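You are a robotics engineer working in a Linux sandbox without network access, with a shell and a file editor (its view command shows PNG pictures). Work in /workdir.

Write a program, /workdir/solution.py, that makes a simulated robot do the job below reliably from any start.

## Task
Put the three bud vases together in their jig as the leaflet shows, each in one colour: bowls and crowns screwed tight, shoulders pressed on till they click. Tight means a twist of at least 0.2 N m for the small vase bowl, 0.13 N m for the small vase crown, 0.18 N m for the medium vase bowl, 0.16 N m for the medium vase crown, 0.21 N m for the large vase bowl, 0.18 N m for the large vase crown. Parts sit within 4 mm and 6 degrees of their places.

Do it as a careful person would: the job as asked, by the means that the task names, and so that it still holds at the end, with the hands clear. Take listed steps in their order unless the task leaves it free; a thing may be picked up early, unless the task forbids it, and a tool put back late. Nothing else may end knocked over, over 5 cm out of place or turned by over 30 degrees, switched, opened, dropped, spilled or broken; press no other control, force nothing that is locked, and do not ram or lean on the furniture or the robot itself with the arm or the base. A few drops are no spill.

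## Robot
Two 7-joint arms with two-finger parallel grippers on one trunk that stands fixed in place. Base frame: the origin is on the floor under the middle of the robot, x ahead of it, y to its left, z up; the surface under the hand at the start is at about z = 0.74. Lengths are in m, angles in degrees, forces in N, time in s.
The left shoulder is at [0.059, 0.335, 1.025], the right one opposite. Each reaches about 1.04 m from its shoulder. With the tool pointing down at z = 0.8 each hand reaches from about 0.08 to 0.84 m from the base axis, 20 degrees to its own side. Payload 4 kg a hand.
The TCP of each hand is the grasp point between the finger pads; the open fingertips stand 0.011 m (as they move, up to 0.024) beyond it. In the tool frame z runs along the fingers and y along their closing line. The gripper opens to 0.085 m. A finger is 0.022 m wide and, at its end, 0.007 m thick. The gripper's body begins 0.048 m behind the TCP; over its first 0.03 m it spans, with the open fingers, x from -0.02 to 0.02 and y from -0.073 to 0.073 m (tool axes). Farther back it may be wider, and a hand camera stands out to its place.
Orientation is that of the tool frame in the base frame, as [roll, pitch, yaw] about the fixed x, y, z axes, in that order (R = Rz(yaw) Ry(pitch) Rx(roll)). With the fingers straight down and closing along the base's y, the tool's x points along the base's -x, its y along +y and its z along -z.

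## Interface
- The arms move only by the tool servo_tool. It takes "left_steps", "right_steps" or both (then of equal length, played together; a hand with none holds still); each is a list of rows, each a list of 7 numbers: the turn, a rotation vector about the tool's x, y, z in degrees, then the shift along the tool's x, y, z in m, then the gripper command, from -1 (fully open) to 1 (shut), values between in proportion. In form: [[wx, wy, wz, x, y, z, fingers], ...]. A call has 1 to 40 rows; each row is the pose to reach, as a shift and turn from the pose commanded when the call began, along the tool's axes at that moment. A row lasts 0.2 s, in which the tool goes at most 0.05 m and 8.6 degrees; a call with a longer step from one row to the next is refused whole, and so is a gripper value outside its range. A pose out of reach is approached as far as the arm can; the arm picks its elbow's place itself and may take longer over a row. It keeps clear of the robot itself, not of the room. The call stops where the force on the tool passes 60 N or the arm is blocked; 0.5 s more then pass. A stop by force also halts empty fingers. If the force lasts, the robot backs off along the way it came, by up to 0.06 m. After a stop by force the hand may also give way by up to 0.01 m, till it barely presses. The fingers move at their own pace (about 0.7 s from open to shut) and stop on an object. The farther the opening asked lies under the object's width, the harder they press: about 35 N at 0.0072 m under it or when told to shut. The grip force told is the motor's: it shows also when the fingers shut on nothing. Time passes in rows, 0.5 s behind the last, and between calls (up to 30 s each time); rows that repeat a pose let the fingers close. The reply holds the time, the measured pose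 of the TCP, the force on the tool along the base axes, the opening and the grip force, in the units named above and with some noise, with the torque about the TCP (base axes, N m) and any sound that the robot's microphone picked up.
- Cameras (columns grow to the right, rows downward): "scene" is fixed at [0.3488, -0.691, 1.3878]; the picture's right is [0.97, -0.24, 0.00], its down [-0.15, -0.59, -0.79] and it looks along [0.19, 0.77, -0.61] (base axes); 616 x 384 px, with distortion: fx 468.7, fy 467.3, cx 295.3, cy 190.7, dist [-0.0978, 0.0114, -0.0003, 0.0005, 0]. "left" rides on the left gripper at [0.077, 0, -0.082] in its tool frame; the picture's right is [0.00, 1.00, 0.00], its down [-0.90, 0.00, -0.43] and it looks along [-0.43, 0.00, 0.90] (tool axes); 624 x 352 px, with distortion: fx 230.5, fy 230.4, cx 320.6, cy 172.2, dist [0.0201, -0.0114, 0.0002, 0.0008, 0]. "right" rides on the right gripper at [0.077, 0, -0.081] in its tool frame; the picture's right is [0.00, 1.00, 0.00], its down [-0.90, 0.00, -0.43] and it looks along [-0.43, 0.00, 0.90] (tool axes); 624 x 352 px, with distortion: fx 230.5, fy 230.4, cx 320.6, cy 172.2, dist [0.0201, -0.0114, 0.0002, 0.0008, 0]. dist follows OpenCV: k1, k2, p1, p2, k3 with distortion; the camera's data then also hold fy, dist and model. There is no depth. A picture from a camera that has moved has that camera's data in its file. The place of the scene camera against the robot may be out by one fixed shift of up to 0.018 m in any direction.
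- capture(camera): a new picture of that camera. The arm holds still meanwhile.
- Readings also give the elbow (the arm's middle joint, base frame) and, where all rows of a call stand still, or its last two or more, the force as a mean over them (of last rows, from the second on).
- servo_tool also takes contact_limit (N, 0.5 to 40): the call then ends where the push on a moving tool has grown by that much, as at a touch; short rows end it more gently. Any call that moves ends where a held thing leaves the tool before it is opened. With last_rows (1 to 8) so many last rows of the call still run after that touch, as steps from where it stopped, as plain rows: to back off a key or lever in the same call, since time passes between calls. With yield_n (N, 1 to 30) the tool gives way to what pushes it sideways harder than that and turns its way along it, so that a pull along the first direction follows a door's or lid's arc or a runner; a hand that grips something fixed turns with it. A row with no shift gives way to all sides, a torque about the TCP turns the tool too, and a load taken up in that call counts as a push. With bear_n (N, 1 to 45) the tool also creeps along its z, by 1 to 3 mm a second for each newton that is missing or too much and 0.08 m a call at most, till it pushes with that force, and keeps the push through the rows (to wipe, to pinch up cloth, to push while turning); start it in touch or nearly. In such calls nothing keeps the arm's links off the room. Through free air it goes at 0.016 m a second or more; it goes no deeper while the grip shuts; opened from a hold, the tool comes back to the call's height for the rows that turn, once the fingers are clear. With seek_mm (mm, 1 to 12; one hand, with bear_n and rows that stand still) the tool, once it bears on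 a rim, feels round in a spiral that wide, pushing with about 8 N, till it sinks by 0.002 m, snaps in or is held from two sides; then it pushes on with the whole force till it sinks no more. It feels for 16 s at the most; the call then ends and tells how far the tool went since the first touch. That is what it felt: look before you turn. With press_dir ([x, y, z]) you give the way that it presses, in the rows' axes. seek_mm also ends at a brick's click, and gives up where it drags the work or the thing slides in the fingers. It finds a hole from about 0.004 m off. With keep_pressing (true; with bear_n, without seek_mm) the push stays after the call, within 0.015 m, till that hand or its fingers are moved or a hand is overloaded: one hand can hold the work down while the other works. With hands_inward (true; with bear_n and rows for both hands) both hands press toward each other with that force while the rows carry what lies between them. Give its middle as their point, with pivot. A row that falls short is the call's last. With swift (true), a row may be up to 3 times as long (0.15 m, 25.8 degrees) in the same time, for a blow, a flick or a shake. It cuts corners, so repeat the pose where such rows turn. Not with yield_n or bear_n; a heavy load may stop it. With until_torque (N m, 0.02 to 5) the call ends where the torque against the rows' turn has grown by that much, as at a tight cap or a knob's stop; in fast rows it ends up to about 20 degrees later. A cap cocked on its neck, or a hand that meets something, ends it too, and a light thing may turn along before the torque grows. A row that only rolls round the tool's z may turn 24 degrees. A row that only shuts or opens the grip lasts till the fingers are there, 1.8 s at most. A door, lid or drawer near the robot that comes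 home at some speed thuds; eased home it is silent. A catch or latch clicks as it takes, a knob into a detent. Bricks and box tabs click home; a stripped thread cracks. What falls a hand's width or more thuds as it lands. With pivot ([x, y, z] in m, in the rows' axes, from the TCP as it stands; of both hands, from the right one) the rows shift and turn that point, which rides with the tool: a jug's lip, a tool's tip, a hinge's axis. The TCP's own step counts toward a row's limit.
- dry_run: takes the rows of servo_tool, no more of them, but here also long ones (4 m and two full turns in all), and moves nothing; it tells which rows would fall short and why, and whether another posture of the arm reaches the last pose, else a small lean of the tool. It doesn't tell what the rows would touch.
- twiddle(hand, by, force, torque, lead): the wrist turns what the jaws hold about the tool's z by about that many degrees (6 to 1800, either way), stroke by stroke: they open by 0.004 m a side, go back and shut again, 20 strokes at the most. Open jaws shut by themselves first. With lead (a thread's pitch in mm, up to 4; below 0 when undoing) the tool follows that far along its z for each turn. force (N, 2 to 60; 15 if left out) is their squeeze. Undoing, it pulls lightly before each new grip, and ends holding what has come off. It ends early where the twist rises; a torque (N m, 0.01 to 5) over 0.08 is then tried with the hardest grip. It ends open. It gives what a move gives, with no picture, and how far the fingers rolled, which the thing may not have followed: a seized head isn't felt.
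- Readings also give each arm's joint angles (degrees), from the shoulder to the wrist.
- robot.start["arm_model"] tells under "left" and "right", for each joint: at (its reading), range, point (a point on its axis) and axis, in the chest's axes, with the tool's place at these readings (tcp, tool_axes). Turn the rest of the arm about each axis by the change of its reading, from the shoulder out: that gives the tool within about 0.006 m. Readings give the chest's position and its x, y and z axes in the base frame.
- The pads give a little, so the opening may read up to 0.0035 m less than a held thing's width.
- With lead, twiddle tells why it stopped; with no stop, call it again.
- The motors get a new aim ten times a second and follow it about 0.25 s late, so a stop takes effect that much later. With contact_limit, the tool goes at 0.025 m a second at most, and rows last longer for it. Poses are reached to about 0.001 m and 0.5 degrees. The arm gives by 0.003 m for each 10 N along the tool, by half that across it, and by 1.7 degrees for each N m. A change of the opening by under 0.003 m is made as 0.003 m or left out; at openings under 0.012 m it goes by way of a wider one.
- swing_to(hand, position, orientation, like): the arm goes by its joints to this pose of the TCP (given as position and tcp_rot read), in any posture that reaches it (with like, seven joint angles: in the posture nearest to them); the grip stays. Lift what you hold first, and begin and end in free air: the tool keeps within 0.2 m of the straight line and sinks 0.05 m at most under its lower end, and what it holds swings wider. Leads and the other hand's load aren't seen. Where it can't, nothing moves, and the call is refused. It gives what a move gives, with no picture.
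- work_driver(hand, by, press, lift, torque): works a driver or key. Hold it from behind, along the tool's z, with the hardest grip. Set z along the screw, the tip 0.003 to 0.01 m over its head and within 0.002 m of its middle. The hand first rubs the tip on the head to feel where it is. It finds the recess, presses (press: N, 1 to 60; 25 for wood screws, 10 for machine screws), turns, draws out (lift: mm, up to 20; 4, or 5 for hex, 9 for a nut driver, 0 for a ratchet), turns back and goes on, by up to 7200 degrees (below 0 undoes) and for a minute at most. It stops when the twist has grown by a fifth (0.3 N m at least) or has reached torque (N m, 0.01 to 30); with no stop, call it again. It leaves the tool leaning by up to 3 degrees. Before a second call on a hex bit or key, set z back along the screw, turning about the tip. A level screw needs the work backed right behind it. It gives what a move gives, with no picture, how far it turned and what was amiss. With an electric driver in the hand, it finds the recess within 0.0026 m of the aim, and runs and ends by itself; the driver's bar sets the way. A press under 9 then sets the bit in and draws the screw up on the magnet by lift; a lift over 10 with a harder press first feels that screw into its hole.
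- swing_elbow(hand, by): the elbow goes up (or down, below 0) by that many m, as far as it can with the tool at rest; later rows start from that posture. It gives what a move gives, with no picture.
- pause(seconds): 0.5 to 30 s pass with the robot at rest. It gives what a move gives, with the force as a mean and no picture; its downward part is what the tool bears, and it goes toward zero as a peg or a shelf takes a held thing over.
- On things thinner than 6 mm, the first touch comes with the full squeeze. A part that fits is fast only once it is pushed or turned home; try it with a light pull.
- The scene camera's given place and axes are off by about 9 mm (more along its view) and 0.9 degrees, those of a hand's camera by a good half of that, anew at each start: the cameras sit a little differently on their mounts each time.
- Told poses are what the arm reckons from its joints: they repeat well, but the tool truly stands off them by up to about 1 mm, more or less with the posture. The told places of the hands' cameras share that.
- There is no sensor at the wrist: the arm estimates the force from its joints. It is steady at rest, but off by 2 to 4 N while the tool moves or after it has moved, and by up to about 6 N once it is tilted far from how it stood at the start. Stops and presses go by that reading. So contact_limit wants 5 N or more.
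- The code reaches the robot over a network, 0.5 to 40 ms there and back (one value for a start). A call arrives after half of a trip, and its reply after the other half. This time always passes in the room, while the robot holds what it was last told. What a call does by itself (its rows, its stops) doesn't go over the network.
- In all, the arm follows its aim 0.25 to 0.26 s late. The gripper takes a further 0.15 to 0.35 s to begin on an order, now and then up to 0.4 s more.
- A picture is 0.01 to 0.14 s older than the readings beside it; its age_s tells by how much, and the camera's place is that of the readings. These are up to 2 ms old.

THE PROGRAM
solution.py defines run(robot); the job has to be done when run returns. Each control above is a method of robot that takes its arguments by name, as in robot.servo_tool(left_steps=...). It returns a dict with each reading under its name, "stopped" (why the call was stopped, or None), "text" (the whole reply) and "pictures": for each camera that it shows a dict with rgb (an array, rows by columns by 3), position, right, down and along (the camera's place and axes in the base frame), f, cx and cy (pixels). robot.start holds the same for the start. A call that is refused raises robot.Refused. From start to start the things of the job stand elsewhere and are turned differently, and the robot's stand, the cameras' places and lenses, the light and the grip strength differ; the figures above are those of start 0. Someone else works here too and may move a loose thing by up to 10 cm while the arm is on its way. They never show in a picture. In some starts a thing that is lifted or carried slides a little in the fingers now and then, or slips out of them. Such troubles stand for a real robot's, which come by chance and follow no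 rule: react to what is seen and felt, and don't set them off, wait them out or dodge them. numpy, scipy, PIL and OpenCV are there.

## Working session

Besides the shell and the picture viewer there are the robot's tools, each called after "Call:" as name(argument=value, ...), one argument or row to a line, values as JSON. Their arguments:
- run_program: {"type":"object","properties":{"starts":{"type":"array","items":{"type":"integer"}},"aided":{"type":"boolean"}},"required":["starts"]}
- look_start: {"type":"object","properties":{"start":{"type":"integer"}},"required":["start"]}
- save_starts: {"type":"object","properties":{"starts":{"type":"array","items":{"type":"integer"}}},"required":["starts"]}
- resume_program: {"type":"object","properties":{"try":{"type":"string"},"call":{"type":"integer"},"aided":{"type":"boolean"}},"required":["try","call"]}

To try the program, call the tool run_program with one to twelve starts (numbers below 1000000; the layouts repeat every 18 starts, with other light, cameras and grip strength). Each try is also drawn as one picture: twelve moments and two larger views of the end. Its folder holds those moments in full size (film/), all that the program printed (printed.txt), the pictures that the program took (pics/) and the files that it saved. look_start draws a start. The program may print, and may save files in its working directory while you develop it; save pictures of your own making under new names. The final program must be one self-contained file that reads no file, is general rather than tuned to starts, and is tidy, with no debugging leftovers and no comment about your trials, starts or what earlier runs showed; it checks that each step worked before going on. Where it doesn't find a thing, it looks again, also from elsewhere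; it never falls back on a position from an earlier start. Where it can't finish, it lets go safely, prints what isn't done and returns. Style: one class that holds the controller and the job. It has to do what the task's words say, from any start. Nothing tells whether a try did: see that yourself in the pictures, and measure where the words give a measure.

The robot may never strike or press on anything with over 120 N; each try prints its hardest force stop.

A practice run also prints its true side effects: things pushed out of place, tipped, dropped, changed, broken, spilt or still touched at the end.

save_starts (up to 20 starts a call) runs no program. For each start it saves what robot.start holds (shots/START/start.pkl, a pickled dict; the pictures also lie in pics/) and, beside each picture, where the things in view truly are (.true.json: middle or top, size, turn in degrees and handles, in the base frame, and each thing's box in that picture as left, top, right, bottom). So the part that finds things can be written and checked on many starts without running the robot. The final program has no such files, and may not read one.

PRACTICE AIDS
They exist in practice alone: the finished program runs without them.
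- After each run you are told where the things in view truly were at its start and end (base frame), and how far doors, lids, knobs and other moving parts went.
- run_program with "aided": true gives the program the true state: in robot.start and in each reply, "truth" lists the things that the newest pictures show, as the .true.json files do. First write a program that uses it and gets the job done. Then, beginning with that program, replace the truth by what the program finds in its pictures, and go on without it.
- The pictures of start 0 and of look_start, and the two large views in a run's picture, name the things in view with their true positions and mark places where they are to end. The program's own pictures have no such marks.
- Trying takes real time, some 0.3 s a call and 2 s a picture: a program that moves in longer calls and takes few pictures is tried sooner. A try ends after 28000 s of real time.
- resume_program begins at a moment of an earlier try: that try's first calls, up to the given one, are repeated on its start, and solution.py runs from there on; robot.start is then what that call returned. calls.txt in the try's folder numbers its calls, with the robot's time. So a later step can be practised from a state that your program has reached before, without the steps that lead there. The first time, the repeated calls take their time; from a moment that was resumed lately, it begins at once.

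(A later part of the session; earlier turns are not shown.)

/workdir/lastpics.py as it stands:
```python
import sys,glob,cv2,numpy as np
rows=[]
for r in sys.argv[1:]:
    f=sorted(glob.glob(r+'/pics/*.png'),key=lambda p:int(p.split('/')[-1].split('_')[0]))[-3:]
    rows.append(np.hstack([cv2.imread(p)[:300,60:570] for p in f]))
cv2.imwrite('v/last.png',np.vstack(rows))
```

View /workdir/v/last.png

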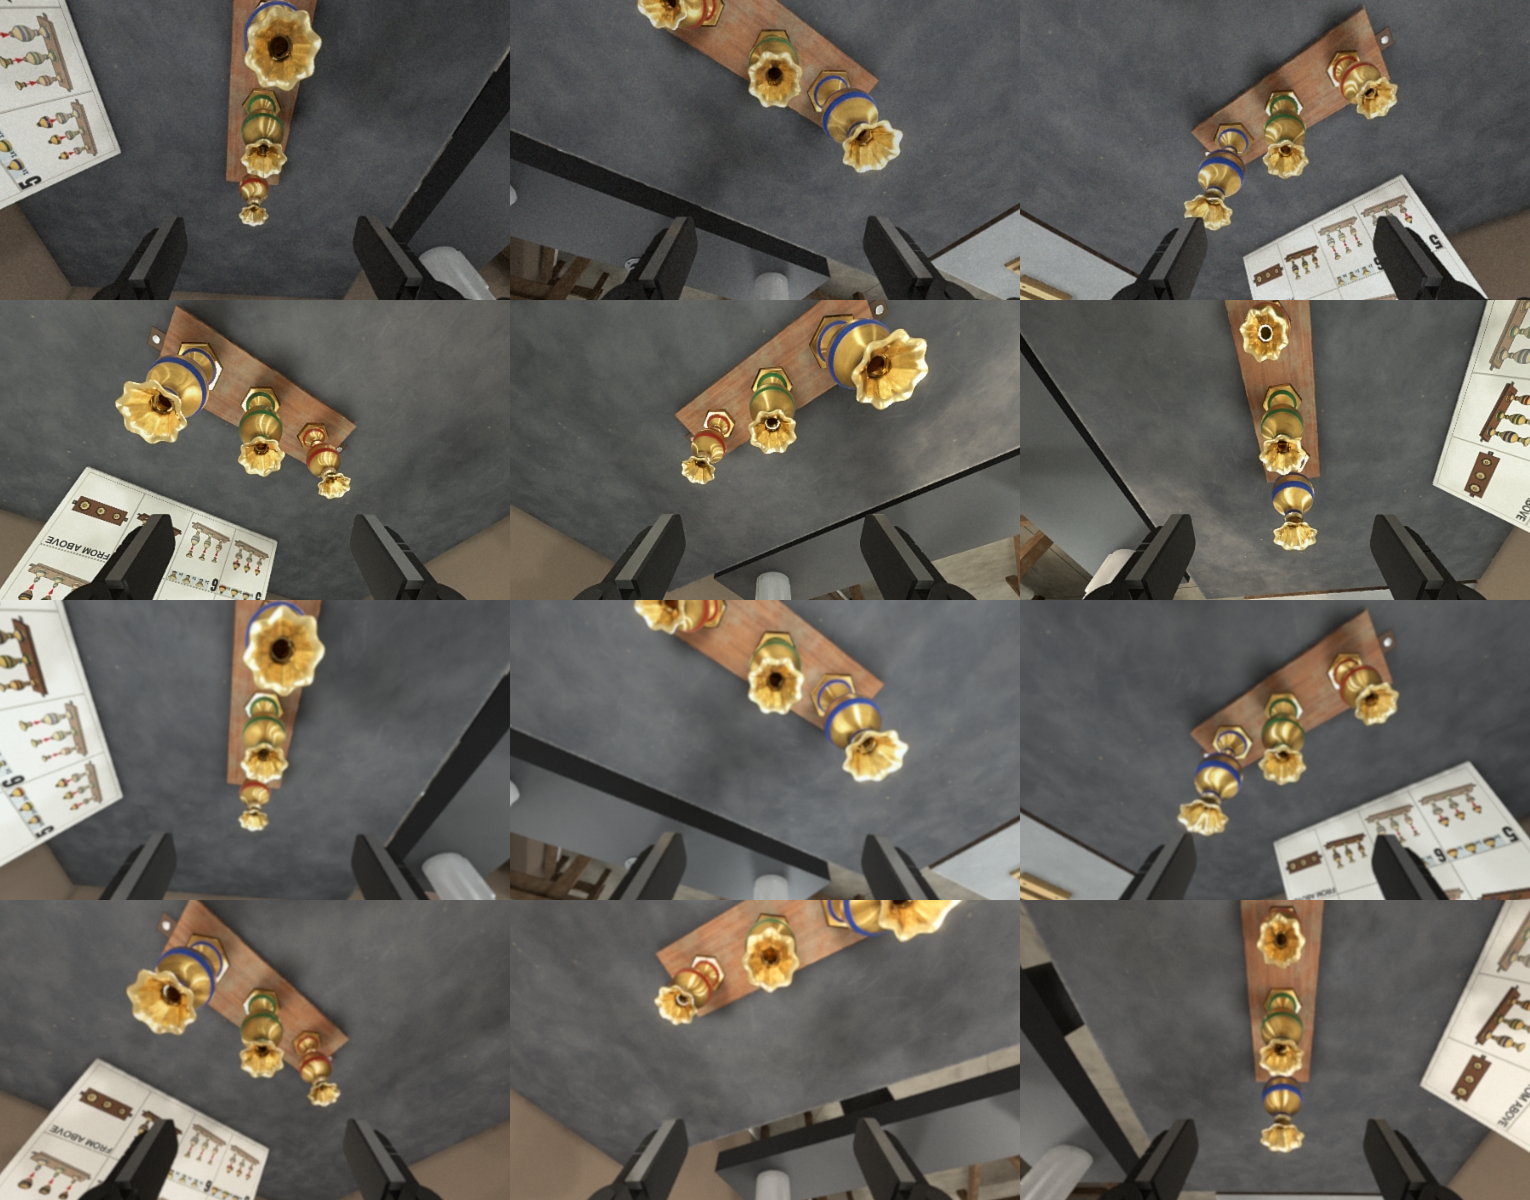

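Call:
run_program(
  starts=[204,205,206,207,208,209],
)

```text
start 204: the program ran to its end; ended at 1362 s after 553 calls; force stops 0; side effects: none; picture: runs/029_start204/film.png
truly, at the start (base frame, m): small vase foot middle [0.561, 0.368, 0.768], turned -151.0 degrees; small vase stem middle [0.525, -0.085, 0.75], turned 44.0 degrees; medium vase foot middle [0.649, 0.153, 0.771], turned 103.0 degrees; medium vase stem middle [0.721, -0.117, 0.751], turned -61.0 degrees; large vase foot middle [0.84, 0.262, 0.774], turned -2.0 degrees; large vase stem middle [0.69, 0.019, 0.753], turned -93.0 degrees; small vase bowl middle [0.828, -0.382, 0.757], turned -75.0 degrees; small vase shoulder middle [0.744, -0.433, 0.759], turned 135.0 degrees; small vase crown middle [0.475, 0.143, 0.754], turned -32.0 degrees; medium vase bowl middle [0.519, -0.387, 0.759], turned 91.0 degrees; medium vase shoulder middle [0.754, 0.14, 0.762], turned 109.0 degrees; medium vase crown middle [0.783, -0.043, 0.755], turned -81.0 degrees; large vase bowl middle [0.752, -0.279, 0.761], turned -25.0 degrees; large vase shoulder middle [0.615, -0.3, 0.764], turned -163.0 degrees; large vase crown middle [0.46, 0.246, 0.757], turned 123.0 degrees
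truly, at the end (base frame, m): small vase foot middle [0.612, 0.03, 0.778], turned -150.0 degrees; small vase stem middle [0.612, 0.031, 0.789], turned 34.0 degrees; medium vase foot middle [0.612, -0.07, 0.781], turned 150.0 degrees; medium vase stem middle [0.612, -0.07, 0.794], turned -79.0 degrees; large vase foot middle [0.612, -0.17, 0.784], turned -90.0 degrees; large vase stem middle [0.612, -0.17, 0.799], turned -161.0 degrees; small vase bowl middle [0.612, 0.03, 0.816], turned -144.0 degrees; small vase shoulder middle [0.612, 0.03, 0.848], turned 134.0 degrees; small vase crown middle [0.612, 0.03, 0.875], turned -16.0 degrees; medium vase bowl middle [0.612, -0.07, 0.824], turned -39.0 degrees; medium vase shoulder middle [0.612, -0.07, 0.861], turned 10.0 degrees; medium vase crown middle [0.612, -0.07, 0.892], turned -111.0 degrees; large vase bowl middle [0.612, -0.17, 0.833], turned -29.0 degrees; large vase shoulder middle [0.612, -0.17, 0.875], turned -163.0 degrees; large vase crown middle [0.612, -0.17, 0.91], turned 52.0 degrees; leaflet middle [0.965, -0.069, 0.873], turned -90.0 degrees
setback: the small vase foot is not where it was
joined the small vase foot
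joined the medium vase foot
joined the large vase foot
joined the small vase stem
joined the medium vase stem
joined the large vase stem
joined the small vase bowl
setback: the medium vase bowl does not go into its place
joined the medium vase bowl
joined the large vase bowl
joined the small vase shoulder
joined the medium vase shoulder
joined the large vase shoulder
joined the small vase crown
joined the medium vase crown
joined the large vase crown
all three vases are put together

start 205: the program ran to its end; ended at 1280 s after 485 calls; force stops 0; side effects: none; picture: runs/029_start205/film.png
truly, at the start (base frame, m): small vase foot middle [0.762, 0.348, 0.768], turned 22.0 degrees; small vase stem middle [0.876, 0.269, 0.75], turned 39.0 degrees; medium vase foot middle [0.49, 0.281, 0.771], turned -142.0 degrees; medium vase stem middle [0.674, 0.432, 0.751], turned -15.0 degrees; large vase foot middle [0.685, 0.158, 0.774], turned 97.0 degrees; large vase stem middle [0.563, 0.362, 0.753], turned 165.0 degrees; small vase bowl middle [0.779, -0.241, 0.757], turned -100.0 degrees; small vase shoulder middle [0.603, -0.443, 0.759], turned -107.0 degrees; small vase crown middle [0.597, 0.199, 0.754], turned -109.0 degrees; medium vase bowl middle [0.399, -0.241, 0.759], turned 119.0 degrees; medium vase shoulder middle [0.676, -0.015, 0.762], turned 153.0 degrees; medium vase crown middle [0.506, -0.243, 0.755], turned 40.0 degrees; large vase bowl middle [0.761, -0.384, 0.761], turned -79.0 degrees; large vase shoulder middle [0.636, -0.235, 0.764], turned -128.0 degrees; large vase crown middle [0.734, 0.261, 0.757], turned -114.0 degrees
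truly, at the end (base frame, m): small vase foot middle [0.562, 0.08, 0.778], turned 29.0 degrees; medium vase foot middle [0.561, -0.02, 0.781], turned -149.0 degrees; medium vase stem middle [0.561, -0.02, 0.794], turned -26.0 degrees; large vase foot middle [0.562, -0.12, 0.784], turned 91.0 degrees; large vase stem middle [0.562, -0.119, 0.799], turned 164.0 degrees; small vase bowl middle [0.562, 0.08, 0.816], turned -118.0 degrees; small vase shoulder middle [0.562, 0.08, 0.848], turned -103.0 degrees; small vase crown middle [0.562, 0.08, 0.875], turned -133.0 degrees; medium vase bowl middle [0.561, -0.02, 0.824], turned -177.0 degrees; medium vase shoulder middle [0.561, -0.02, 0.861], turned 122.0 degrees; medium vase crown middle [0.561, -0.02, 0.892], turned 24.0 degrees; large vase bowl middle [0.562, -0.12, 0.833], turned -75.0 degrees; large vase shoulder middle [0.562, -0.12, 0.875], turned -147.0 degrees; large vase crown middle [0.562, -0.12, 0.91], turned 168.0 degrees; leaflet middle [0.93, -0.03, 0.873], turned -90.0 degrees
joined the small vase foot
joined the medium vase foot
joined the large vase foot
joined the small vase stem
joined the medium vase stem
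joined the large vase stem
joined the small vase bowl
joined the medium vase bowl
joined the large vase bowl
joined the small vase shoulder
joined the medium vase shoulder
joined the large vase shoulder
joined the small vase crown
joined the medium vase crown
joined the large vase crown
all three vases are put together

start 206: the program ran to its end; ended at 1322 s after 523 calls; force stops 0; side effects: none; picture: runs/029_start206/film.png
truly, at the start (base frame, m): small vase foot middle [0.692, 0.143, 0.768], turned -149.0 degrees; small vase stem middle [0.777, -0.139, 0.75], turned -44.0 degrees; medium vase foot middle [0.519, 0.151, 0.771], turned 98.0 degrees; medium vase stem middle [0.688, 0.025, 0.751], turned 179.0 degrees; large vase foot middle [0.789, 0.045, 0.774], turned 25.0 degrees; large vase stem middle [0.691, -0.178, 0.753], turned -49.0 degrees; small vase bowl middle [0.789, -0.426, 0.757], turned -123.0 degrees; small vase shoulder middle [0.764, -0.226, 0.759], turned 0.0 degrees; small vase crown middle [0.516, -0.046, 0.754], turned -29.0 degrees; medium vase bowl middle [0.443, -0.145, 0.759], turned 57.0 degrees; medium vase shoulder middle [0.714, -0.076, 0.762], turned -4.0 degrees; medium vase crown middle [0.599, -0.348, 0.755], turned -135.0 degrees; large vase bowl middle [0.693, -0.306, 0.761], turned 47.0 degrees; large vase shoulder middle [0.684, -0.441, 0.764], turned -47.0 degrees; large vase crown middle [0.785, 0.342, 0.757], turned 131.0 degrees
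truly, at the end (base frame, m): small vase foot middle [0.612, 0.03, 0.778], turned -152.0 degrees; small vase stem middle [0.612, 0.03, 0.789], turned -41.0 degrees; medium vase foot middle [0.612, -0.07, 0.781], turned 90.0 degrees; medium vase stem middle [0.613, -0.07, 0.794], turned 169.0 degrees; large vase foot middle [0.612, -0.17, 0.784], turned 30.0 degrees; large vase stem middle [0.612, -0.17, 0.799], turned -61.0 degrees; small vase bowl middle [0.612, 0.03, 0.816], turned 166.0 degrees; small vase shoulder middle [0.612, 0.03, 0.848], turned -7.0 degrees; small vase crown middle [0.612, 0.03, 0.875], turned 118.0 degrees; medium vase bowl middle [0.612, -0.07, 0.824], turned -94.0 degrees; medium vase shoulder middle [0.612, -0.07, 0.861], turned -41.0 degrees; medium vase crown middle [0.612, -0.07, 0.892], turned -138.0 degrees; large vase bowl middle [0.612, -0.17, 0.833], turned 44.0 degrees; large vase shoulder middle [0.612, -0.17, 0.875], turned -82.0 degrees; large vase crown middle [0.612, -0.17, 0.91], turned 25.0 degrees; leaflet middle [0.976, -0.07, 0.873], turned -90.0 degrees
joined the small vase foot
joined the medium vase foot
setback: the large vase foot does not go into its place
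joined the large vase foot
joined the small vase stem
joined the medium vase stem
joined the large vase stem
joined the small vase bowl
joined the medium vase bowl
joined the large vase bowl
setback: the small vase shoulder is not where it was
joined the small vase shoulder
joined the medium vase shoulder
joined the large vase shoulder
joined the small vase crown
joined the medium vase crown
joined the large vase crown
all three vases are put together

start 207: the program ran to its end; ended at 1508 s after 620 calls; force stops 0; side effects: none; picture: runs/029_start207/film.png
truly, at the start (base frame, m): small vase foot middle [0.704, 0.105, 0.768], turned -88.0 degrees; small vase stem middle [0.677, 0.17, 0.75], turned 69.0 degrees; medium vase foot middle [0.486, 0.374, 0.771], turned 33.0 degrees; medium vase stem middle [0.792, 0.325, 0.751], turned 136.0 degrees; large vase foot middle [0.689, 0.3, 0.774], turned -76.0 degrees; large vase stem middle [0.515, 0.199, 0.753], turned -41.0 degrees; small vase bowl middle [0.786, -0.343, 0.757], turned 72.0 degrees; small vase shoulder middle [0.563, -0.376, 0.759], turned 65.0 degrees; small vase crown middle [0.593, 0.265, 0.754], turned 122.0 degrees; medium vase bowl middle [0.645, -0.291, 0.759], turned -73.0 degrees; medium vase shoulder middle [0.779, 0.193, 0.762], turned 94.0 degrees; medium vase crown middle [0.761, -0.206, 0.755], turned 70.0 degrees; large vase bowl middle [0.697, -0.003, 0.761], turned 137.0 degrees; large vase shoulder middle [0.636, -0.498, 0.764], turned -23.0 degrees; large vase crown middle [0.613, 0.18, 0.757], turned 65.0 degrees
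truly, at the end (base frame, m): small vase foot middle [0.562, 0.08, 0.778], turned -91.0 degrees; medium vase foot middle [0.562, -0.02, 0.781], turned 31.0 degrees; large vase foot middle [0.562, -0.12, 0.784], turned -90.0 degrees; large vase stem middle [0.562, -0.12, 0.799], turned -25.0 degrees; small vase bowl middle [0.562, 0.08, 0.816], turned 51.0 degrees; small vase shoulder middle [0.562, 0.08, 0.848], turned 67.0 degrees; small vase crown middle [0.562, 0.08, 0.875], turned 147.0 degrees; medium vase bowl middle [0.562, -0.02, 0.825], turned -77.0 degrees; medium vase shoulder middle [0.562, -0.02, 0.861], turned 108.0 degrees; medium vase crown middle [0.562, -0.02, 0.893], turned 40.0 degrees; large vase bowl middle [0.562, -0.12, 0.833], turned 110.0 degrees; large vase shoulder middle [0.562, -0.12, 0.875], turned -53.0 degrees; large vase crown middle [0.562, -0.12, 0.91], turned -149.0 degrees; leaflet middle [0.926, -0.02, 0.873], turned -90.0 degrees
joined the small vase foot
joined the medium vase foot
joined the large vase foot
joined the small vase stem
setback: the medium vase stem slipped out of the fingers
setback: the medium vase stem slipped out of the fingers
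joined the medium vase stem
joined the large vase stem
joined the small vase bowl
joined the medium vase bowl
setback: the large vase bowl does not go into its place
joined the large vase bowl
joined the small vase shoulder
setback: the medium vase shoulder does not go into its place
joined the medium vase shoulder
joined the large vase shoulder
joined the small vase crown
joined the medium vase crown
setback: the large vase crown slipped out of the fingers
setback: the large vase crown slipped out of the fingers
joined the large vase crown
all three vases are put together

start 208: the program ran to its end; ended at 1395 s after 563 calls; force stops 0; side effects: none; picture: runs/029_start208/film.png
truly, at the start (base frame, m): small vase foot middle [0.64, 0.176, 0.768], turned -38.0 degrees; small vase stem middle [0.758, -0.127, 0.75], turned 43.0 degrees; medium vase foot middle [0.459, 0.305, 0.771], turned 18.0 degrees; medium vase stem middle [0.717, 0.046, 0.751], turned -135.0 degrees; large vase foot middle [0.827, 0.305, 0.774], turned -77.0 degrees; large vase stem middle [0.694, -0.148, 0.753], turned 23.0 degrees; small vase bowl middle [0.726, -0.34, 0.757], turned -96.0 degrees; small vase shoulder middle [0.784, -0.227, 0.759], turned 44.0 degrees; small vase crown middle [0.531, 0.012, 0.754], turned 117.0 degrees; medium vase bowl middle [0.576, -0.302, 0.759], turned 119.0 degrees; medium vase shoulder middle [0.801, 0.057, 0.762], turned -16.0 degrees; medium vase crown middle [0.814, -0.398, 0.755], turned 82.0 degrees; large vase bowl middle [0.505, -0.109, 0.761], turned -161.0 degrees; large vase shoulder middle [0.918, -0.415, 0.764], turned -113.0 degrees; large vase crown middle [0.492, 0.127, 0.757], turned -161.0 degrees
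truly, at the end (base frame, m): small vase foot middle [0.612, 0.031, 0.778], turned -29.0 degrees; medium vase foot middle [0.612, -0.07, 0.781], turned 29.0 degrees; large vase foot middle [0.612, -0.17, 0.784], turned -149.0 degrees; large vase stem middle [0.612, -0.17, 0.799], turned 20.0 degrees; small vase bowl middle [0.612, 0.031, 0.816], turned -146.0 degrees; small vase shoulder middle [0.612, 0.031, 0.848], turned 34.0 degrees; small vase crown middle [0.612, 0.031, 0.875], turned -40.0 degrees; medium vase bowl middle [0.612, -0.07, 0.824], turned -13.0 degrees; medium vase shoulder middle [0.612, -0.07, 0.861], turned -74.0 degrees; medium vase crown middle [0.612, -0.07, 0.892], turned 84.0 degrees; large vase bowl middle [0.612, -0.17, 0.833], turned -137.0 degrees; large vase shoulder middle [0.612, -0.17, 0.875], turned -151.0 degrees; large vase crown middle [0.612, -0.17, 0.91], turned 146.0 degrees; leaflet middle [0.97, -0.054, 0.873], turned -88.0 degrees
joined the small vase foot
joined the medium vase foot
joined the large vase foot
joined the small vase stem
joined the medium vase stem
joined the large vase stem
joined the small vase bowl
joined the medium vase bowl
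joined the large vase bowl
joined the small vase shoulder
joined the medium vase shoulder
joined the large vase shoulder
joined the small vase crown
joined the medium vase crown
joined the large vase crown
all three vases are put together

start 209: the program ran to its end; ended at 1315 s after 512 calls; force stops 0; side effects: none; picture: runs/029_start209/film.png
truly, at the start (base frame, m): small vase foot middle [0.646, 0.48, 0.768], turned 43.0 degrees; small vase stem middle [0.748, 0.078, 0.75], turned -145.0 degrees; medium vase foot middle [0.732, 0.456, 0.771], turned -54.0 degrees; medium vase stem middle [0.717, 0.123, 0.751], turned 147.0 degrees; large vase foot middle [0.551, 0.321, 0.774], turned -18.0 degrees; large vase stem middle [0.403, 0.191, 0.753], turned -25.0 degrees; small vase bowl middle [0.401, -0.337, 0.757], turned 99.0 degrees; small vase shoulder middle [0.51, -0.277, 0.759], turned 49.0 degrees; small vase crown middle [0.697, -0.114, 0.754], turned -108.0 degrees; medium vase bowl middle [0.551, -0.189, 0.759], turned -27.0 degrees; medium vase shoulder middle [0.679, 0.019, 0.762], turned -121.0 degrees; medium vase crown middle [0.873, -0.238, 0.755], turned -154.0 degrees; large vase bowl middle [0.644, -0.251, 0.761], turned -31.0 degrees; large vase shoulder middle [0.709, -0.411, 0.764], turned -174.0 degrees; large vase crown middle [0.754, 0.351, 0.757], turned 76.0 degrees
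truly, at the end (base frame, m): small vase foot middle [0.562, 0.13, 0.778], turned 29.0 degrees; small vase stem middle [0.562, 0.13, 0.789], turned -98.0 degrees; medium vase foot middle [0.561, 0.03, 0.781], turned -91.0 degrees; medium vase stem middle [0.561, 0.03, 0.794], turned 165.0 degrees; large vase foot middle [0.561, -0.07, 0.784], turned -30.0 degrees; large vase stem middle [0.562, -0.07, 0.799], turned -5.0 degrees; small vase bowl middle [0.562, 0.13, 0.816], turned 109.0 degrees; small vase shoulder middle [0.562, 0.13, 0.848], turned 116.0 degrees; small vase crown middle [0.562, 0.13, 0.875], turned -31.0 degrees; medium vase bowl middle [0.561, 0.03, 0.825], turned 16.0 degrees; medium vase shoulder middle [0.561, 0.03, 0.861], turned -95.0 degrees; medium vase crown middle [0.561, 0.03, 0.893], turned 99.0 degrees; large vase bowl middle [0.561, -0.07, 0.833], turned -39.0 degrees; large vase shoulder middle [0.561, -0.07, 0.875], turned 162.0 degrees; large vase crown middle [0.561, -0.07, 0.91], turned 75.0 degrees; leaflet middle [0.909, 0.039, 0.873], turned -93.0 degrees
joined the small vase foot
joined the medium vase foot
joined the large vase foot
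joined the small vase stem
joined the medium vase stem
joined the large vase stem
setback: the small vase bowl is not where it was
joined the small vase bowl
joined the medium vase bowl
joined the large vase bowl
joined the small vase shoulder
joined the medium vase shoulder
joined the large vase shoulder
joined the small vase crown
joined the medium vase crown
joined the large vase crown
all three vases are put together
```

```bash
cd /workdir
python3 lastpics.py runs/029_start20?; python3 - <<'E'
import cv2
a=cv2.imread('/workdir/v/last.png'); cv2.imwrite('/workdir/v/last.png',cv2.resize(a,None,fx=.85,fy=.85,interpolation=cv2.INTER_AREA))
E
cmp solution.py v/solution_028.py && cmp solution.py runs/029_start209/solution.py && echo same
```

```text
same
```

View /workdir/v/last.png

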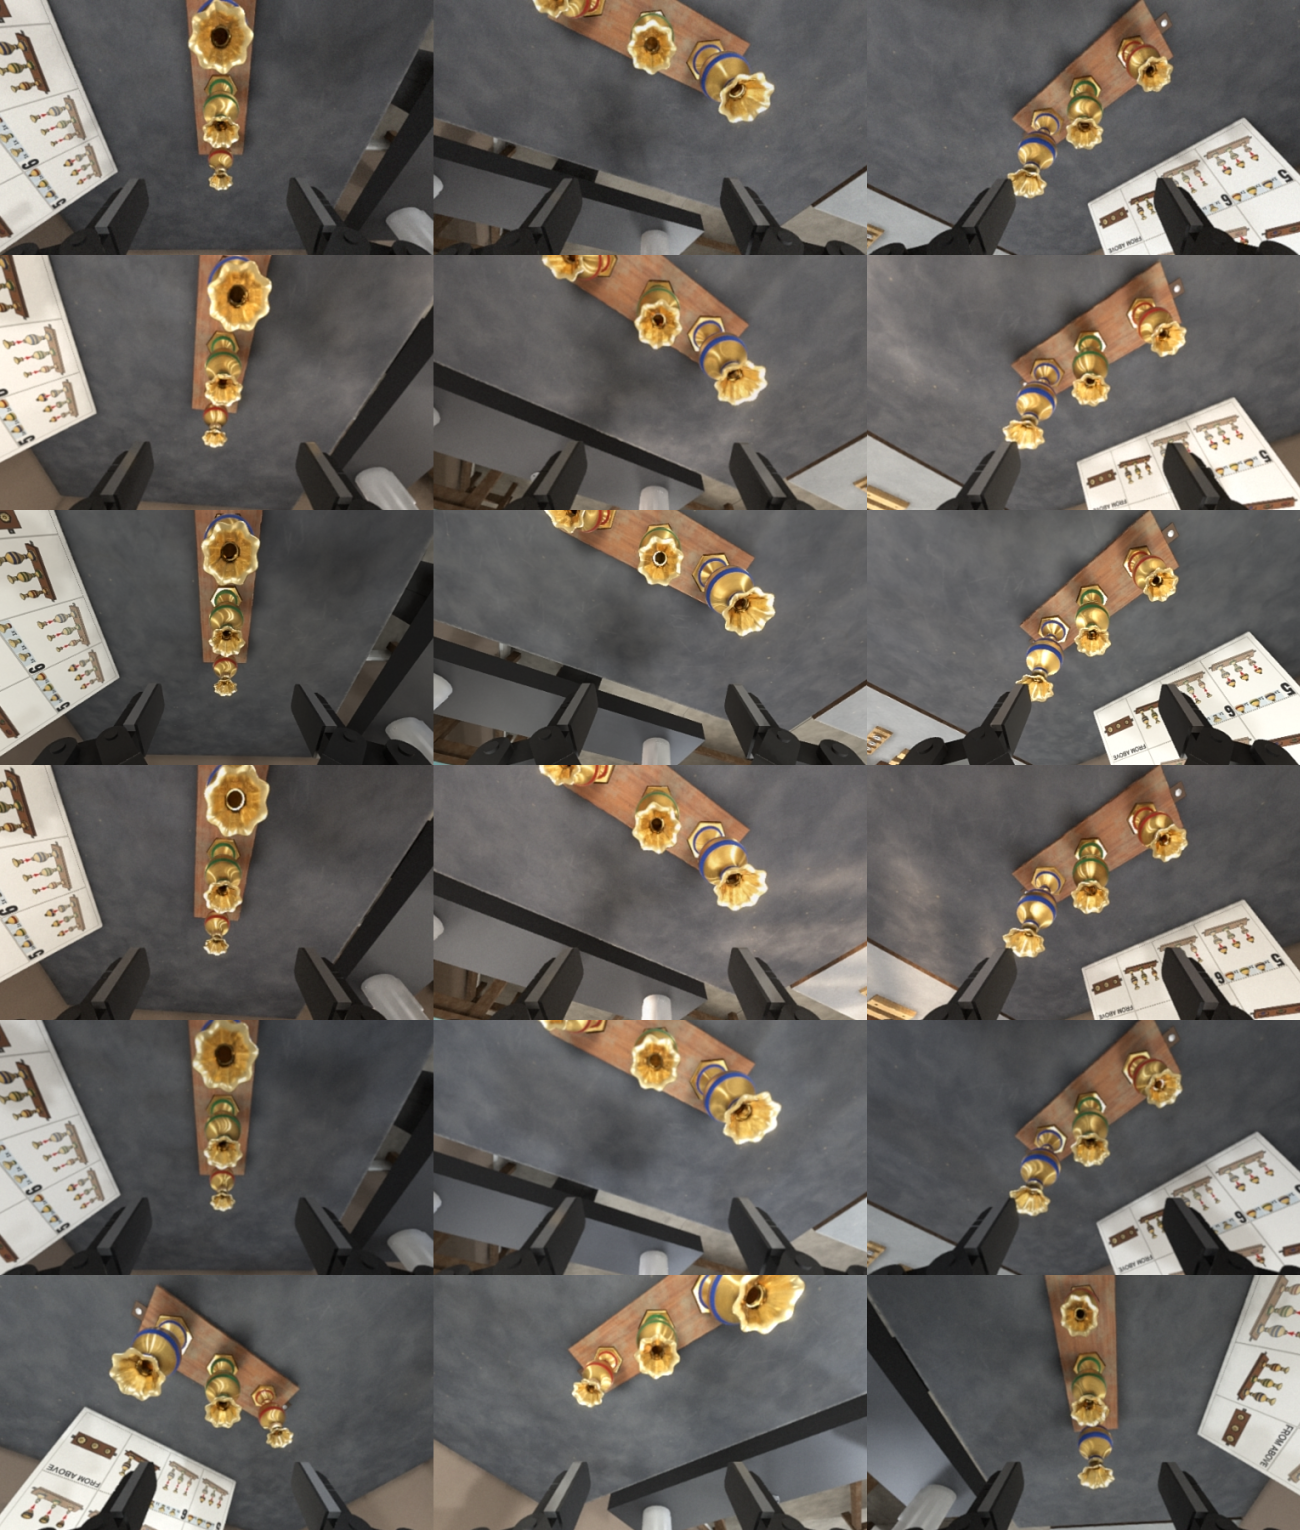

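Call:
run_program(
  starts=[210,211,212,213,214,215,216,217],
)

```text
start 210: the program ran to its end; ended at 1324 s after 540 calls; force stops 0; side effects: none; picture: runs/030_start210/film.png
truly, at the start (base frame, m): small vase foot middle [0.365, 0.338, 0.768], turned 101.0 degrees; small vase stem middle [0.654, -0.125, 0.75], turned 65.0 degrees; medium vase foot middle [0.558, 0.309, 0.771], turned 144.0 degrees; medium vase stem middle [0.697, 0.353, 0.751], turned -176.0 degrees; large vase foot middle [0.614, 0.402, 0.774], turned 114.0 degrees; large vase stem middle [0.732, 0.042, 0.753], turned 13.0 degrees; small vase bowl middle [0.498, -0.115, 0.757], turned -43.0 degrees; small vase shoulder middle [0.499, -0.202, 0.759], turned 101.0 degrees; small vase crown middle [0.445, 0.101, 0.754], turned 147.0 degrees; medium vase bowl middle [0.394, -0.177, 0.759], turned -110.0 degrees; medium vase shoulder middle [0.454, 0.258, 0.762], turned -47.0 degrees; medium vase crown middle [0.853, -0.135, 0.755], turned 74.0 degrees; large vase bowl middle [0.78, -0.234, 0.761], turned -172.0 degrees; large vase shoulder middle [0.692, 0.283, 0.764], turned 57.0 degrees; large vase crown middle [0.724, 0.191, 0.757], turned 32.0 degrees
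truly, at the end (base frame, m): medium vase foot middle [0.562, 0.08, 0.781], turned 151.0 degrees; large vase foot middle [0.562, -0.02, 0.784], turned 90.0 degrees; small vase bowl middle [0.562, 0.18, 0.816], turned 14.0 degrees; small vase shoulder middle [0.562, 0.18, 0.848], turned 148.0 degrees; small vase crown middle [0.562, 0.18, 0.875], turned -146.0 degrees; medium vase bowl middle [0.562, 0.08, 0.825], turned -151.0 degrees; medium vase shoulder middle [0.562, 0.08, 0.861], turned -56.0 degrees; medium vase crown middle [0.562, 0.08, 0.893], turned 62.0 degrees; large vase bowl middle [0.562, -0.02, 0.833], turned -179.0 degrees; large vase shoulder middle [0.562, -0.02, 0.875], turned 37.0 degrees; large vase crown middle [0.562, -0.02, 0.91], turned 44.0 degrees; leaflet middle [0.911, 0.157, 0.873], turned -89.0 degrees
joined the small vase foot
joined the medium vase foot
joined the large vase foot
setback: the small vase stem is not where it was
joined the small vase stem
joined the medium vase stem
joined the large vase stem
joined the small vase bowl
joined the medium vase bowl
joined the large vase bowl
joined the small vase shoulder
joined the medium vase shoulder
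joined the large vase shoulder
joined the small vase crown
setback: the medium vase crown does not go into its place
joined the medium vase crown
joined the large vase crown
all three vases are put together

start 211: the program ran to its end; ended at 1276 s after 515 calls; force stops 0; side effects: none; picture: runs/030_start211/film.png
truly, at the start (base frame, m): small vase foot middle [0.746, 0.118, 0.768], turned 81.0 degrees; small vase stem middle [0.401, 0.01, 0.75], turned 68.0 degrees; medium vase foot middle [0.45, 0.124, 0.771], turned -5.0 degrees; medium vase stem middle [0.643, -0.029, 0.751], turned 7.0 degrees; large vase foot middle [0.705, 0.244, 0.774], turned 30.0 degrees; large vase stem middle [0.691, -0.017, 0.753], turned -142.0 degrees; small vase bowl middle [0.436, -0.425, 0.757], turned -90.0 degrees; small vase shoulder middle [0.665, -0.097, 0.759], turned 2.0 degrees; small vase crown middle [0.764, 0.041, 0.754], turned 164.0 degrees; medium vase bowl middle [0.743, -0.253, 0.759], turned 5.0 degrees; medium vase shoulder middle [0.769, -0.177, 0.762], turned 80.0 degrees; medium vase crown middle [0.56, -0.33, 0.755], turned -178.0 degrees; large vase bowl middle [0.604, -0.416, 0.761], turned 138.0 degrees; large vase shoulder middle [0.764, -0.377, 0.764], turned 138.0 degrees; large vase crown middle [0.572, 0.195, 0.757], turned 21.0 degrees
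truly, at the end (base frame, m): small vase foot middle [0.562, -0.02, 0.778], turned 90.0 degrees; small vase stem middle [0.562, -0.02, 0.789], turned 23.0 degrees; medium vase foot middle [0.562, -0.12, 0.781], turned 30.0 degrees; medium vase stem middle [0.562, -0.119, 0.794], turned 34.0 degrees; large vase foot middle [0.562, -0.22, 0.784], turned -29.0 degrees; large vase stem middle [0.562, -0.221, 0.799], turned -174.0 degrees; small vase bowl middle [0.562, -0.02, 0.816], turned -126.0 degrees; small vase shoulder middle [0.562, -0.02, 0.848], turned -10.0 degrees; small vase crown middle [0.562, -0.02, 0.875], turned -174.0 degrees; medium vase bowl middle [0.562, -0.12, 0.825], turned -64.0 degrees; medium vase shoulder middle [0.562, -0.12, 0.861], turned 67.0 degrees; medium vase crown middle [0.562, -0.12, 0.892], turned -139.0 degrees; large vase bowl middle [0.562, -0.22, 0.833], turned 148.0 degrees; large vase shoulder middle [0.562, -0.22, 0.875], turned 107.0 degrees; large vase crown middle [0.562, -0.22, 0.91], turned -60.0 degrees; leaflet middle [0.927, -0.148, 0.873], turned -92.0 degrees
setback: the small vase foot slipped out of the fingers
joined the small vase foot
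joined the medium vase foot
joined the large vase foot
joined the small vase stem
joined the medium vase stem
joined the large vase stem
joined the small vase bowl
joined the medium vase bowl
joined the large vase bowl
joined the small vase shoulder
joined the medium vase shoulder
joined the large vase shoulder
joined the small vase crown
joined the medium vase crown
setback: the large vase crown does not go into its place
joined the large vase crown
all three vases are put together

start 212: the program ran to its end; ended at 1522 s after 629 calls; force stops 0; side effects: none; picture: runs/030_start212/film.png
truly, at the start (base frame, m): small vase foot middle [0.481, 0.223, 0.768], turned 47.0 degrees; small vase stem middle [0.731, 0.229, 0.75], turned 174.0 degrees; medium vase foot middle [0.681, 0.131, 0.771], turned -76.0 degrees; medium vase stem middle [0.782, 0.139, 0.751], turned 159.0 degrees; large vase foot middle [0.553, 0.116, 0.774], turned 79.0 degrees; large vase stem middle [0.689, -0.177, 0.753], turned 174.0 degrees; small vase bowl middle [0.396, -0.352, 0.757], turned 135.0 degrees; small vase shoulder middle [0.406, -0.265, 0.759], turned 0.0 degrees; small vase crown middle [0.748, -0.206, 0.754], turned 107.0 degrees; medium vase bowl middle [0.375, -0.158, 0.759], turned 118.0 degrees; medium vase shoulder middle [0.714, -0.358, 0.762], turned 160.0 degrees; medium vase crown middle [0.73, -0.282, 0.755], turned 4.0 degrees; large vase bowl middle [0.893, -0.471, 0.761], turned 166.0 degrees; large vase shoulder middle [0.593, -0.4, 0.764], turned 78.0 degrees; large vase crown middle [0.877, 0.165, 0.757], turned 126.0 degrees
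truly, at the end (base frame, m): small vase foot middle [0.563, -0.02, 0.778], turned 89.0 degrees; small vase stem middle [0.562, -0.02, 0.789], turned -177.0 degrees; medium vase foot middle [0.562, -0.12, 0.781], turned -91.0 degrees; medium vase stem middle [0.562, -0.12, 0.794], turned 173.0 degrees; large vase foot middle [0.562, -0.22, 0.784], turned 31.0 degrees; large vase stem middle [0.562, -0.22, 0.799], turned 171.0 degrees; small vase bowl middle [0.563, -0.02, 0.816], turned 44.0 degrees; small vase shoulder middle [0.563, -0.02, 0.848], turned -19.0 degrees; small vase crown middle [0.563, -0.02, 0.875], turned 68.0 degrees; medium vase bowl middle [0.562, -0.12, 0.825], turned 89.0 degrees; medium vase shoulder middle [0.562, -0.12, 0.861], turned 112.0 degrees; medium vase crown middle [0.562, -0.12, 0.893], turned -1.0 degrees; large vase bowl middle [0.562, -0.22, 0.833], turned 175.0 degrees; large vase shoulder middle [0.562, -0.22, 0.875], turned 40.0 degrees; large vase crown middle [0.562, -0.22, 0.91], turned 43.0 degrees; leaflet middle [0.926, -0.12, 0.873], turned -90.0 degrees
setback: the small vase foot slipped out of the fingers
joined the small vase foot
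setback: the medium vase foot does not go into its place
setback: the medium vase foot does not go into its place
joined the medium vase foot
joined the large vase foot
joined the small vase stem
joined the medium vase stem
joined the large vase stem
joined the small vase bowl
joined the medium vase bowl
setback: the large vase bowl slipped out of the fingers
joined the large vase bowl
setback: the small vase shoulder does not go into its place
joined the small vase shoulder
joined the medium vase shoulder
joined the large vase shoulder
joined the small vase crown
joined the medium vase crown
setback: the large vase crown does not go into its place
joined the large vase crown
all three vases are put together

start 213: the program ran to its end; ended at 1576 s after 645 calls; force stops 0; side effects: none; picture: runs/030_start213/film.png
truly, at the start (base frame, m): small vase foot middle [0.525, 0.365, 0.768], turned -178.0 degrees; small vase stem middle [0.721, 0.184, 0.75], turned 150.0 degrees; medium vase foot middle [0.766, 0.359, 0.771], turned -17.0 degrees; medium vase stem middle [0.792, 0.201, 0.751], turned 83.0 degrees; large vase foot middle [0.435, 0.19, 0.774], turned -47.0 degrees; large vase stem middle [0.541, 0.218, 0.753], turned 86.0 degrees; small vase bowl middle [0.758, -0.413, 0.757], turned -166.0 degrees; small vase shoulder middle [0.825, -0.272, 0.759], turned 77.0 degrees; small vase crown middle [0.627, 0.3, 0.754], turned 85.0 degrees; medium vase bowl middle [0.658, -0.238, 0.759], turned 59.0 degrees; medium vase shoulder middle [0.761, 0.112, 0.762], turned 73.0 degrees; medium vase crown middle [0.51, -0.157, 0.755], turned 47.0 degrees; large vase bowl middle [0.42, -0.261, 0.761], turned -110.0 degrees; large vase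 shoulder middle [0.764, -0.143, 0.764], turned 113.0 degrees; large vase crown middle [0.658, 0.185, 0.757], turned -22.0 degrees
truly, at the end (base frame, m): small vase foot middle [0.612, 0.08, 0.778], turned 148.0 degrees; small vase stem middle [0.612, 0.08, 0.789], turned 169.0 degrees; medium vase foot middle [0.612, -0.02, 0.781], turned -31.0 degrees; medium vase stem middle [0.612, -0.02, 0.794], turned 41.0 degrees; large vase foot middle [0.612, -0.121, 0.784], turned -90.0 degrees; large vase stem middle [0.612, -0.121, 0.799], turned 25.0 degrees; small vase bowl middle [0.612, 0.08, 0.816], turned -167.0 degrees; small vase shoulder middle [0.612, 0.08, 0.848], turned -104.0 degrees; small vase crown middle [0.612, 0.08, 0.875], turned 86.0 degrees; medium vase bowl middle [0.612, -0.02, 0.824], turned -35.0 degrees; medium vase shoulder middle [0.612, -0.02, 0.861], turned 89.0 degrees; medium vase crown middle [0.612, -0.02, 0.892], turned -116.0 degrees; large vase bowl middle [0.612, -0.121, 0.833], turned -121.0 degrees; large vase shoulder middle [0.612, -0.121, 0.875], turned 50.0 degrees; large vase crown middle [0.612, -0.121, 0.91], turned -138.0 degrees
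joined the small vase foot
joined the medium vase foot
joined the large vase foot
joined the small vase stem
setback: the medium vase stem slipped out of the fingers
joined the medium vase stem
joined the large vase stem
joined the small vase bowl
joined the medium vase bowl
joined the large vase bowl
setback: the small vase shoulder slipped out of the fingers
joined the small vase shoulder
joined the medium vase shoulder
setback: the large vase shoulder is not where it was
joined the large vase shoulder
joined the small vase crown
joined the medium vase crown
setback: the large vase crown slipped out of the fingers
joined the large vase crown
all three vases are put together

start 214: the program ran to its end; ended at 1282 s after 503 calls; force stops 0; side effects: none; picture: runs/030_start214/film.png
truly, at the start (base frame, m): small vase foot middle [0.528, 0.289, 0.768], turned -32.0 degrees; small vase stem middle [0.774, 0.249, 0.75], turned 24.0 degrees; medium vase foot middle [0.623, 0.452, 0.771], turned -144.0 degrees; medium vase stem middle [0.459, 0.031, 0.751], turned 175.0 degrees; large vase foot middle [0.67, 0.335, 0.774], turned 119.0 degrees; large vase stem middle [0.701, -0.008, 0.753], turned -32.0 degrees; small vase bowl middle [0.45, -0.332, 0.757], turned -108.0 degrees; small vase shoulder middle [0.782, -0.371, 0.759], turned -87.0 degrees; small vase crown middle [0.782, 0.117, 0.754], turned 177.0 degrees; medium vase bowl middle [0.439, -0.03, 0.759], turned 83.0 degrees; medium vase shoulder middle [0.52, -0.234, 0.762], turned 111.0 degrees; medium vase crown middle [0.666, -0.31, 0.755], turned -118.0 degrees; large vase bowl middle [0.764, -0.106, 0.761], turned -180.0 degrees; large vase shoulder middle [0.728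, -0.224, 0.764], turned -92.0 degrees; large vase crown middle [0.92, 0.262, 0.757], turned 27.0 degrees
truly, at the end (base frame, m): small vase foot middle [0.562, 0.08, 0.778], turned -32.0 degrees; medium vase foot middle [0.562, -0.02, 0.781], turned -151.0 degrees; large vase foot middle [0.562, -0.12, 0.784], turned 90.0 degrees; large vase stem middle [0.562, -0.12, 0.799], turned -59.0 degrees; small vase bowl middle [0.562, 0.08, 0.816], turned -162.0 degrees; small vase shoulder middle [0.562, 0.08, 0.848], turned -89.0 degrees; small vase crown middle [0.562, 0.08, 0.875], turned -172.0 degrees; medium vase bowl middle [0.562, -0.02, 0.825], turned 73.0 degrees; medium vase shoulder middle [0.562, -0.02, 0.861], turned -162.0 degrees; medium vase crown middle [0.562, -0.02, 0.893], turned -121.0 degrees; large vase bowl middle [0.562, -0.12, 0.833], turned 163.0 degrees; large vase shoulder middle [0.562, -0.12, 0.875], turned -147.0 degrees; large vase crown middle [0.562, -0.12, 0.91], turned 6.0 degrees; leaflet middle [0.93, -0.054, 0.873], turned -91.0 degrees
joined the small vase foot
joined the medium vase foot
joined the large vase foot
joined the small vase stem
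joined the medium vase stem
joined the large vase stem
joined the small vase bowl
setback: the medium vase bowl is not where it was
joined the medium vase bowl
joined the large vase bowl
joined the small vase shoulder
joined the medium vase shoulder
joined the large vase shoulder
joined the small vase crown
joined the medium vase crown
joined the large vase crown
all three vases are put together

start 215: the program ran to its end; ended at 1201 s after 467 calls; force stops 0; side effects: none; picture: runs/030_start215/film.png
truly, at the start (base frame, m): small vase foot middle [0.407, 0.276, 0.768], turned 10.0 degrees; small vase stem middle [0.588, 0.131, 0.75], turned 67.0 degrees; medium vase foot middle [0.636, 0.311, 0.771], turned 30.0 degrees; medium vase stem middle [0.707, -0.081, 0.751], turned -16.0 degrees; large vase foot middle [0.458, 0.181, 0.774], turned -86.0 degrees; large vase stem middle [0.742, -0.038, 0.753], turned -176.0 degrees; small vase bowl middle [0.33, -0.281, 0.757], turned 88.0 degrees; small vase shoulder middle [0.629, -0.45, 0.759], turned -65.0 degrees; small vase crown middle [0.598, -0.036, 0.754], turned 5.0 degrees; medium vase bowl middle [0.397, -0.42, 0.759], turned -176.0 degrees; medium vase shoulder middle [0.395, -0.2, 0.762], turned 70.0 degrees; medium vase crown middle [0.638, -0.362, 0.755], turned -115.0 degrees; large vase bowl middle [0.543, -0.363, 0.761], turned -98.0 degrees; large vase shoulder middle [0.691, -0.235, 0.764], turned 165.0 degrees; large vase crown middle [0.652, 0.15, 0.757], turned 131.0 degrees
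truly, at the end (base frame, m): small vase foot middle [0.512, 0.03, 0.778], turned 29.0 degrees; small vase stem middle [0.512, 0.03, 0.789], turned 68.0 degrees; medium vase foot middle [0.512, -0.07, 0.781], turned 30.0 degrees; medium vase stem middle [0.512, -0.07, 0.794], turned -47.0 degrees; large vase foot middle [0.512, -0.171, 0.784], turned -90.0 degrees; large vase stem middle [0.512, -0.171, 0.799], turned 162.0 degrees; small vase bowl middle [0.512, 0.03, 0.816], turned 16.0 degrees; small vase shoulder middle [0.512, 0.03, 0.848], turned -23.0 degrees; small vase crown middle [0.512, 0.03, 0.875], turned -22.0 degrees; medium vase bowl middle [0.512, -0.07, 0.825], turned -162.0 degrees; medium vase shoulder middle [0.512, -0.07, 0.861], turned 18.0 degrees; medium vase crown middle [0.512, -0.07, 0.893], turned -112.0 degrees; large vase bowl middle [0.512, -0.171, 0.833], turned -95.0 degrees; large vase shoulder middle [0.512, -0.171, 0.875], turned 110.0 degrees; large vase crown middle [0.512, -0.171, 0.91], turned 36.0 degrees; leaflet middle [0.88, -0.067, 0.873], turned -89.0 degrees
joined the small vase foot
joined the medium vase foot
joined the large vase foot
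joined the small vase stem
joined the medium vase stem
joined the large vase stem
joined the small vase bowl
joined the medium vase bowl
joined the large vase bowl
joined the small vase shoulder
joined the medium vase shoulder
joined the large vase shoulder
joined the small vase crown
joined the medium vase crown
joined the large vase crown
all three vases are put together

start 216: the program ran to its end; ended at 1252 s after 481 calls; force stops 0; side effects: none; picture: runs/030_start216/film.png
truly, at the start (base frame, m): small vase foot middle [0.601, 0.28, 0.768], turned -175.0 degrees; small vase stem middle [0.731, 0.115, 0.75], turned -30.0 degrees; medium vase foot middle [0.451, 0.523, 0.771], turned 143.0 degrees; medium vase stem middle [0.401, 0.209, 0.751], turned -35.0 degrees; large vase foot middle [0.605, 0.516, 0.774], turned 167.0 degrees; large vase stem middle [0.699, 0.313, 0.753], turned -122.0 degrees; small vase bowl middle [0.584, -0.222, 0.757], turned -63.0 degrees; small vase shoulder middle [0.328, -0.147, 0.759], turned 110.0 degrees; small vase crown middle [0.424, 0.275, 0.754], turned -124.0 degrees; medium vase bowl middle [0.736, -0.286, 0.759], turned -36.0 degrees; medium vase shoulder middle [0.644, 0.111, 0.762], turned -32.0 degrees; medium vase crown middle [0.47, -0.263, 0.755], turned 97.0 degrees; large vase bowl middle [0.394, 0.105, 0.761], turned -100.0 degrees; large vase shoulder middle [0.714, -0.013, 0.764], turned 160.0 degrees; large vase crown middle [0.85, 0.382, 0.757], turned -146.0 degrees; leaflet middle [0.876, 0.08, 0.873], turned -90.0 degrees
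truly, at the end (base frame, m): medium vase foot middle [0.512, 0.081, 0.781], turned 90.0 degrees; large vase foot middle [0.512, -0.02, 0.784], turned 151.0 degrees; small vase bowl middle [0.512, 0.18, 0.816], turned -46.0 degrees; small vase shoulder middle [0.512, 0.18, 0.848], turned 168.0 degrees; small vase crown middle [0.512, 0.18, 0.875], turned -118.0 degrees; medium vase bowl middle [0.512, 0.081, 0.825], turned -97.0 degrees; medium vase shoulder middle [0.512, 0.081, 0.861], turned -11.0 degrees; medium vase crown middle [0.512, 0.081, 0.892], turned 87.0 degrees; large vase bowl middle [0.512, -0.02, 0.833], turned -148.0 degrees; large vase shoulder middle [0.512, -0.02, 0.875], turned 85.0 degrees; large vase crown middle [0.512, -0.02, 0.91], turned -128.0 degrees; leaflet middle [0.876, 0.08, 0.873], turned -90.0 degrees
joined the small vase foot
joined the medium vase foot
joined the large vase foot
joined the small vase stem
joined the medium vase stem
joined the large vase stem
joined the small vase bowl
joined the medium vase bowl
joined the large vase bowl
joined the small vase shoulder
joined the medium vase shoulder
joined the large vase shoulder
joined the small vase crown
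joined the medium vase crown
joined the large vase crown
all three vases are put together

start 217: the program ran to its end; ended at 1517 s after 598 calls; force stops 0; side effects: none; picture: runs/030_start217/film.png
truly, at the start (base frame, m): small vase foot middle [0.678, 0.082, 0.768], turned 66.0 degrees; small vase stem middle [0.633, -0.06, 0.75], turned -123.0 degrees; medium vase foot middle [0.722, 0.247, 0.771], turned 58.0 degrees; medium vase stem middle [0.592, 0.271, 0.751], turned 28.0 degrees; large vase foot middle [0.4, 0.187, 0.774], turned 73.0 degrees; large vase stem middle [0.54, -0.255, 0.753], turned 66.0 degrees; small vase bowl middle [0.454, -0.296, 0.757], turned -58.0 degrees; small vase shoulder middle [0.623, -0.316, 0.759], turned -24.0 degrees; small vase crown middle [0.694, -0.054, 0.754], turned 88.0 degrees; medium vase bowl middle [0.671, -0.411, 0.759], turned -122.0 degrees; medium vase shoulder middle [0.769, 0.011, 0.762], turned -59.0 degrees; medium vase crown middle [0.7, -0.124, 0.755], turned 3.0 degrees; large vase bowl middle [0.813, -0.347, 0.761], turned 85.0 degrees; large vase shoulder middle [0.622, -0.226, 0.764], turned -56.0 degrees; large vase crown middle [0.927, 0.252, 0.757], turned -100.0 degrees
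truly, at the end (base frame, m): small vase foot middle [0.562, 0.08, 0.778], turned 89.0 degrees; small vase stem middle [0.562, 0.08, 0.789], turned -120.0 degrees; medium vase foot middle [0.562, -0.021, 0.781], turned 90.0 degrees; medium vase stem middle [0.562, -0.021, 0.794], turned 31.0 degrees; large vase foot middle [0.562, -0.12, 0.784], turned 90.0 degrees; large vase stem middle [0.562, -0.119, 0.799], turned 58.0 degrees; small vase bowl middle [0.562, 0.08, 0.816], turned 143.0 degrees; small vase shoulder middle [0.562, 0.08, 0.848], turned -77.0 degrees; small vase crown middle [0.562, 0.08, 0.875], turned 22.0 degrees; medium vase bowl middle [0.562, -0.021, 0.825], turned -139.0 degrees; medium vase shoulder middle [0.562, -0.021, 0.861], turned -69.0 degrees; medium vase crown middle [0.562, -0.021, 0.892], turned -61.0 degrees; large vase bowl middle [0.562, -0.12, 0.833], turned 87.0 degrees; large vase shoulder middle [0.562, -0.12, 0.875], turned -71.0 degrees; large vase crown middle [0.562, -0.12, 0.91], turned -100.0 degrees; leaflet middle [0.926, -0.02, 0.873], turned -90.0 degrees
joined the small vase foot
setback: the medium vase foot slipped out of the fingers
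joined the medium vase foot
joined the large vase foot
joined the small vase stem
joined the medium vase stem
joined the large vase stem
joined the small vase bowl
joined the medium vase bowl
joined the large vase bowl
joined the small vase shoulder
setback: the medium vase shoulder is not where it was
joined the medium vase shoulder
joined the large vase shoulder
joined the small vase crown
setback: the medium vase crown slipped out of the fingers
setback: the medium vase crown is not between the fingers
joined the medium vase crown
joined the large vase crown
all three vases are put together
```

```bash
cd /workdir
python3 lastpics.py runs/030_start21?; python3 - <<'E'
import cv2
a=cv2.imread('/workdir/v/last.png'); cv2.imwrite('/workdir/v/last.png',cv2.resize(a,None,fx=.7,fy=.7,interpolation=cv2.INTER_AREA))
E
for k in "slipped" "does not go" "is not where" "not between"; do echo "$k: $(cat runs/0{28,29,30}_start2*/printed.txt | grep -c "$k") in $(grep -l "$k" runs/0{28,29,30}_start2*/printed.txt | wc -l) tries"; done; cat runs/0{28,29,30}_start2*/printed.txt | grep setback | sed 's/the .* vase [a-z]* //' | sort | uniq -c; cmp solution.py runs/030_start217/solution.py && echo same; grep -n -i "trial\|start [0-9]\|debug\|TODO\|pickle\|open(" solution.py
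```

```text
slipped: 17 in 8 tries
does not go: 12 in 8 tries
is not where: 9 in 9 tries
not between: 1 in 1 tries
     12 setback: does not go into its place
      1 setback: is not between the fingers
      9 setback: is not where it was
     17 setback: slipped out of the fingers
same
```

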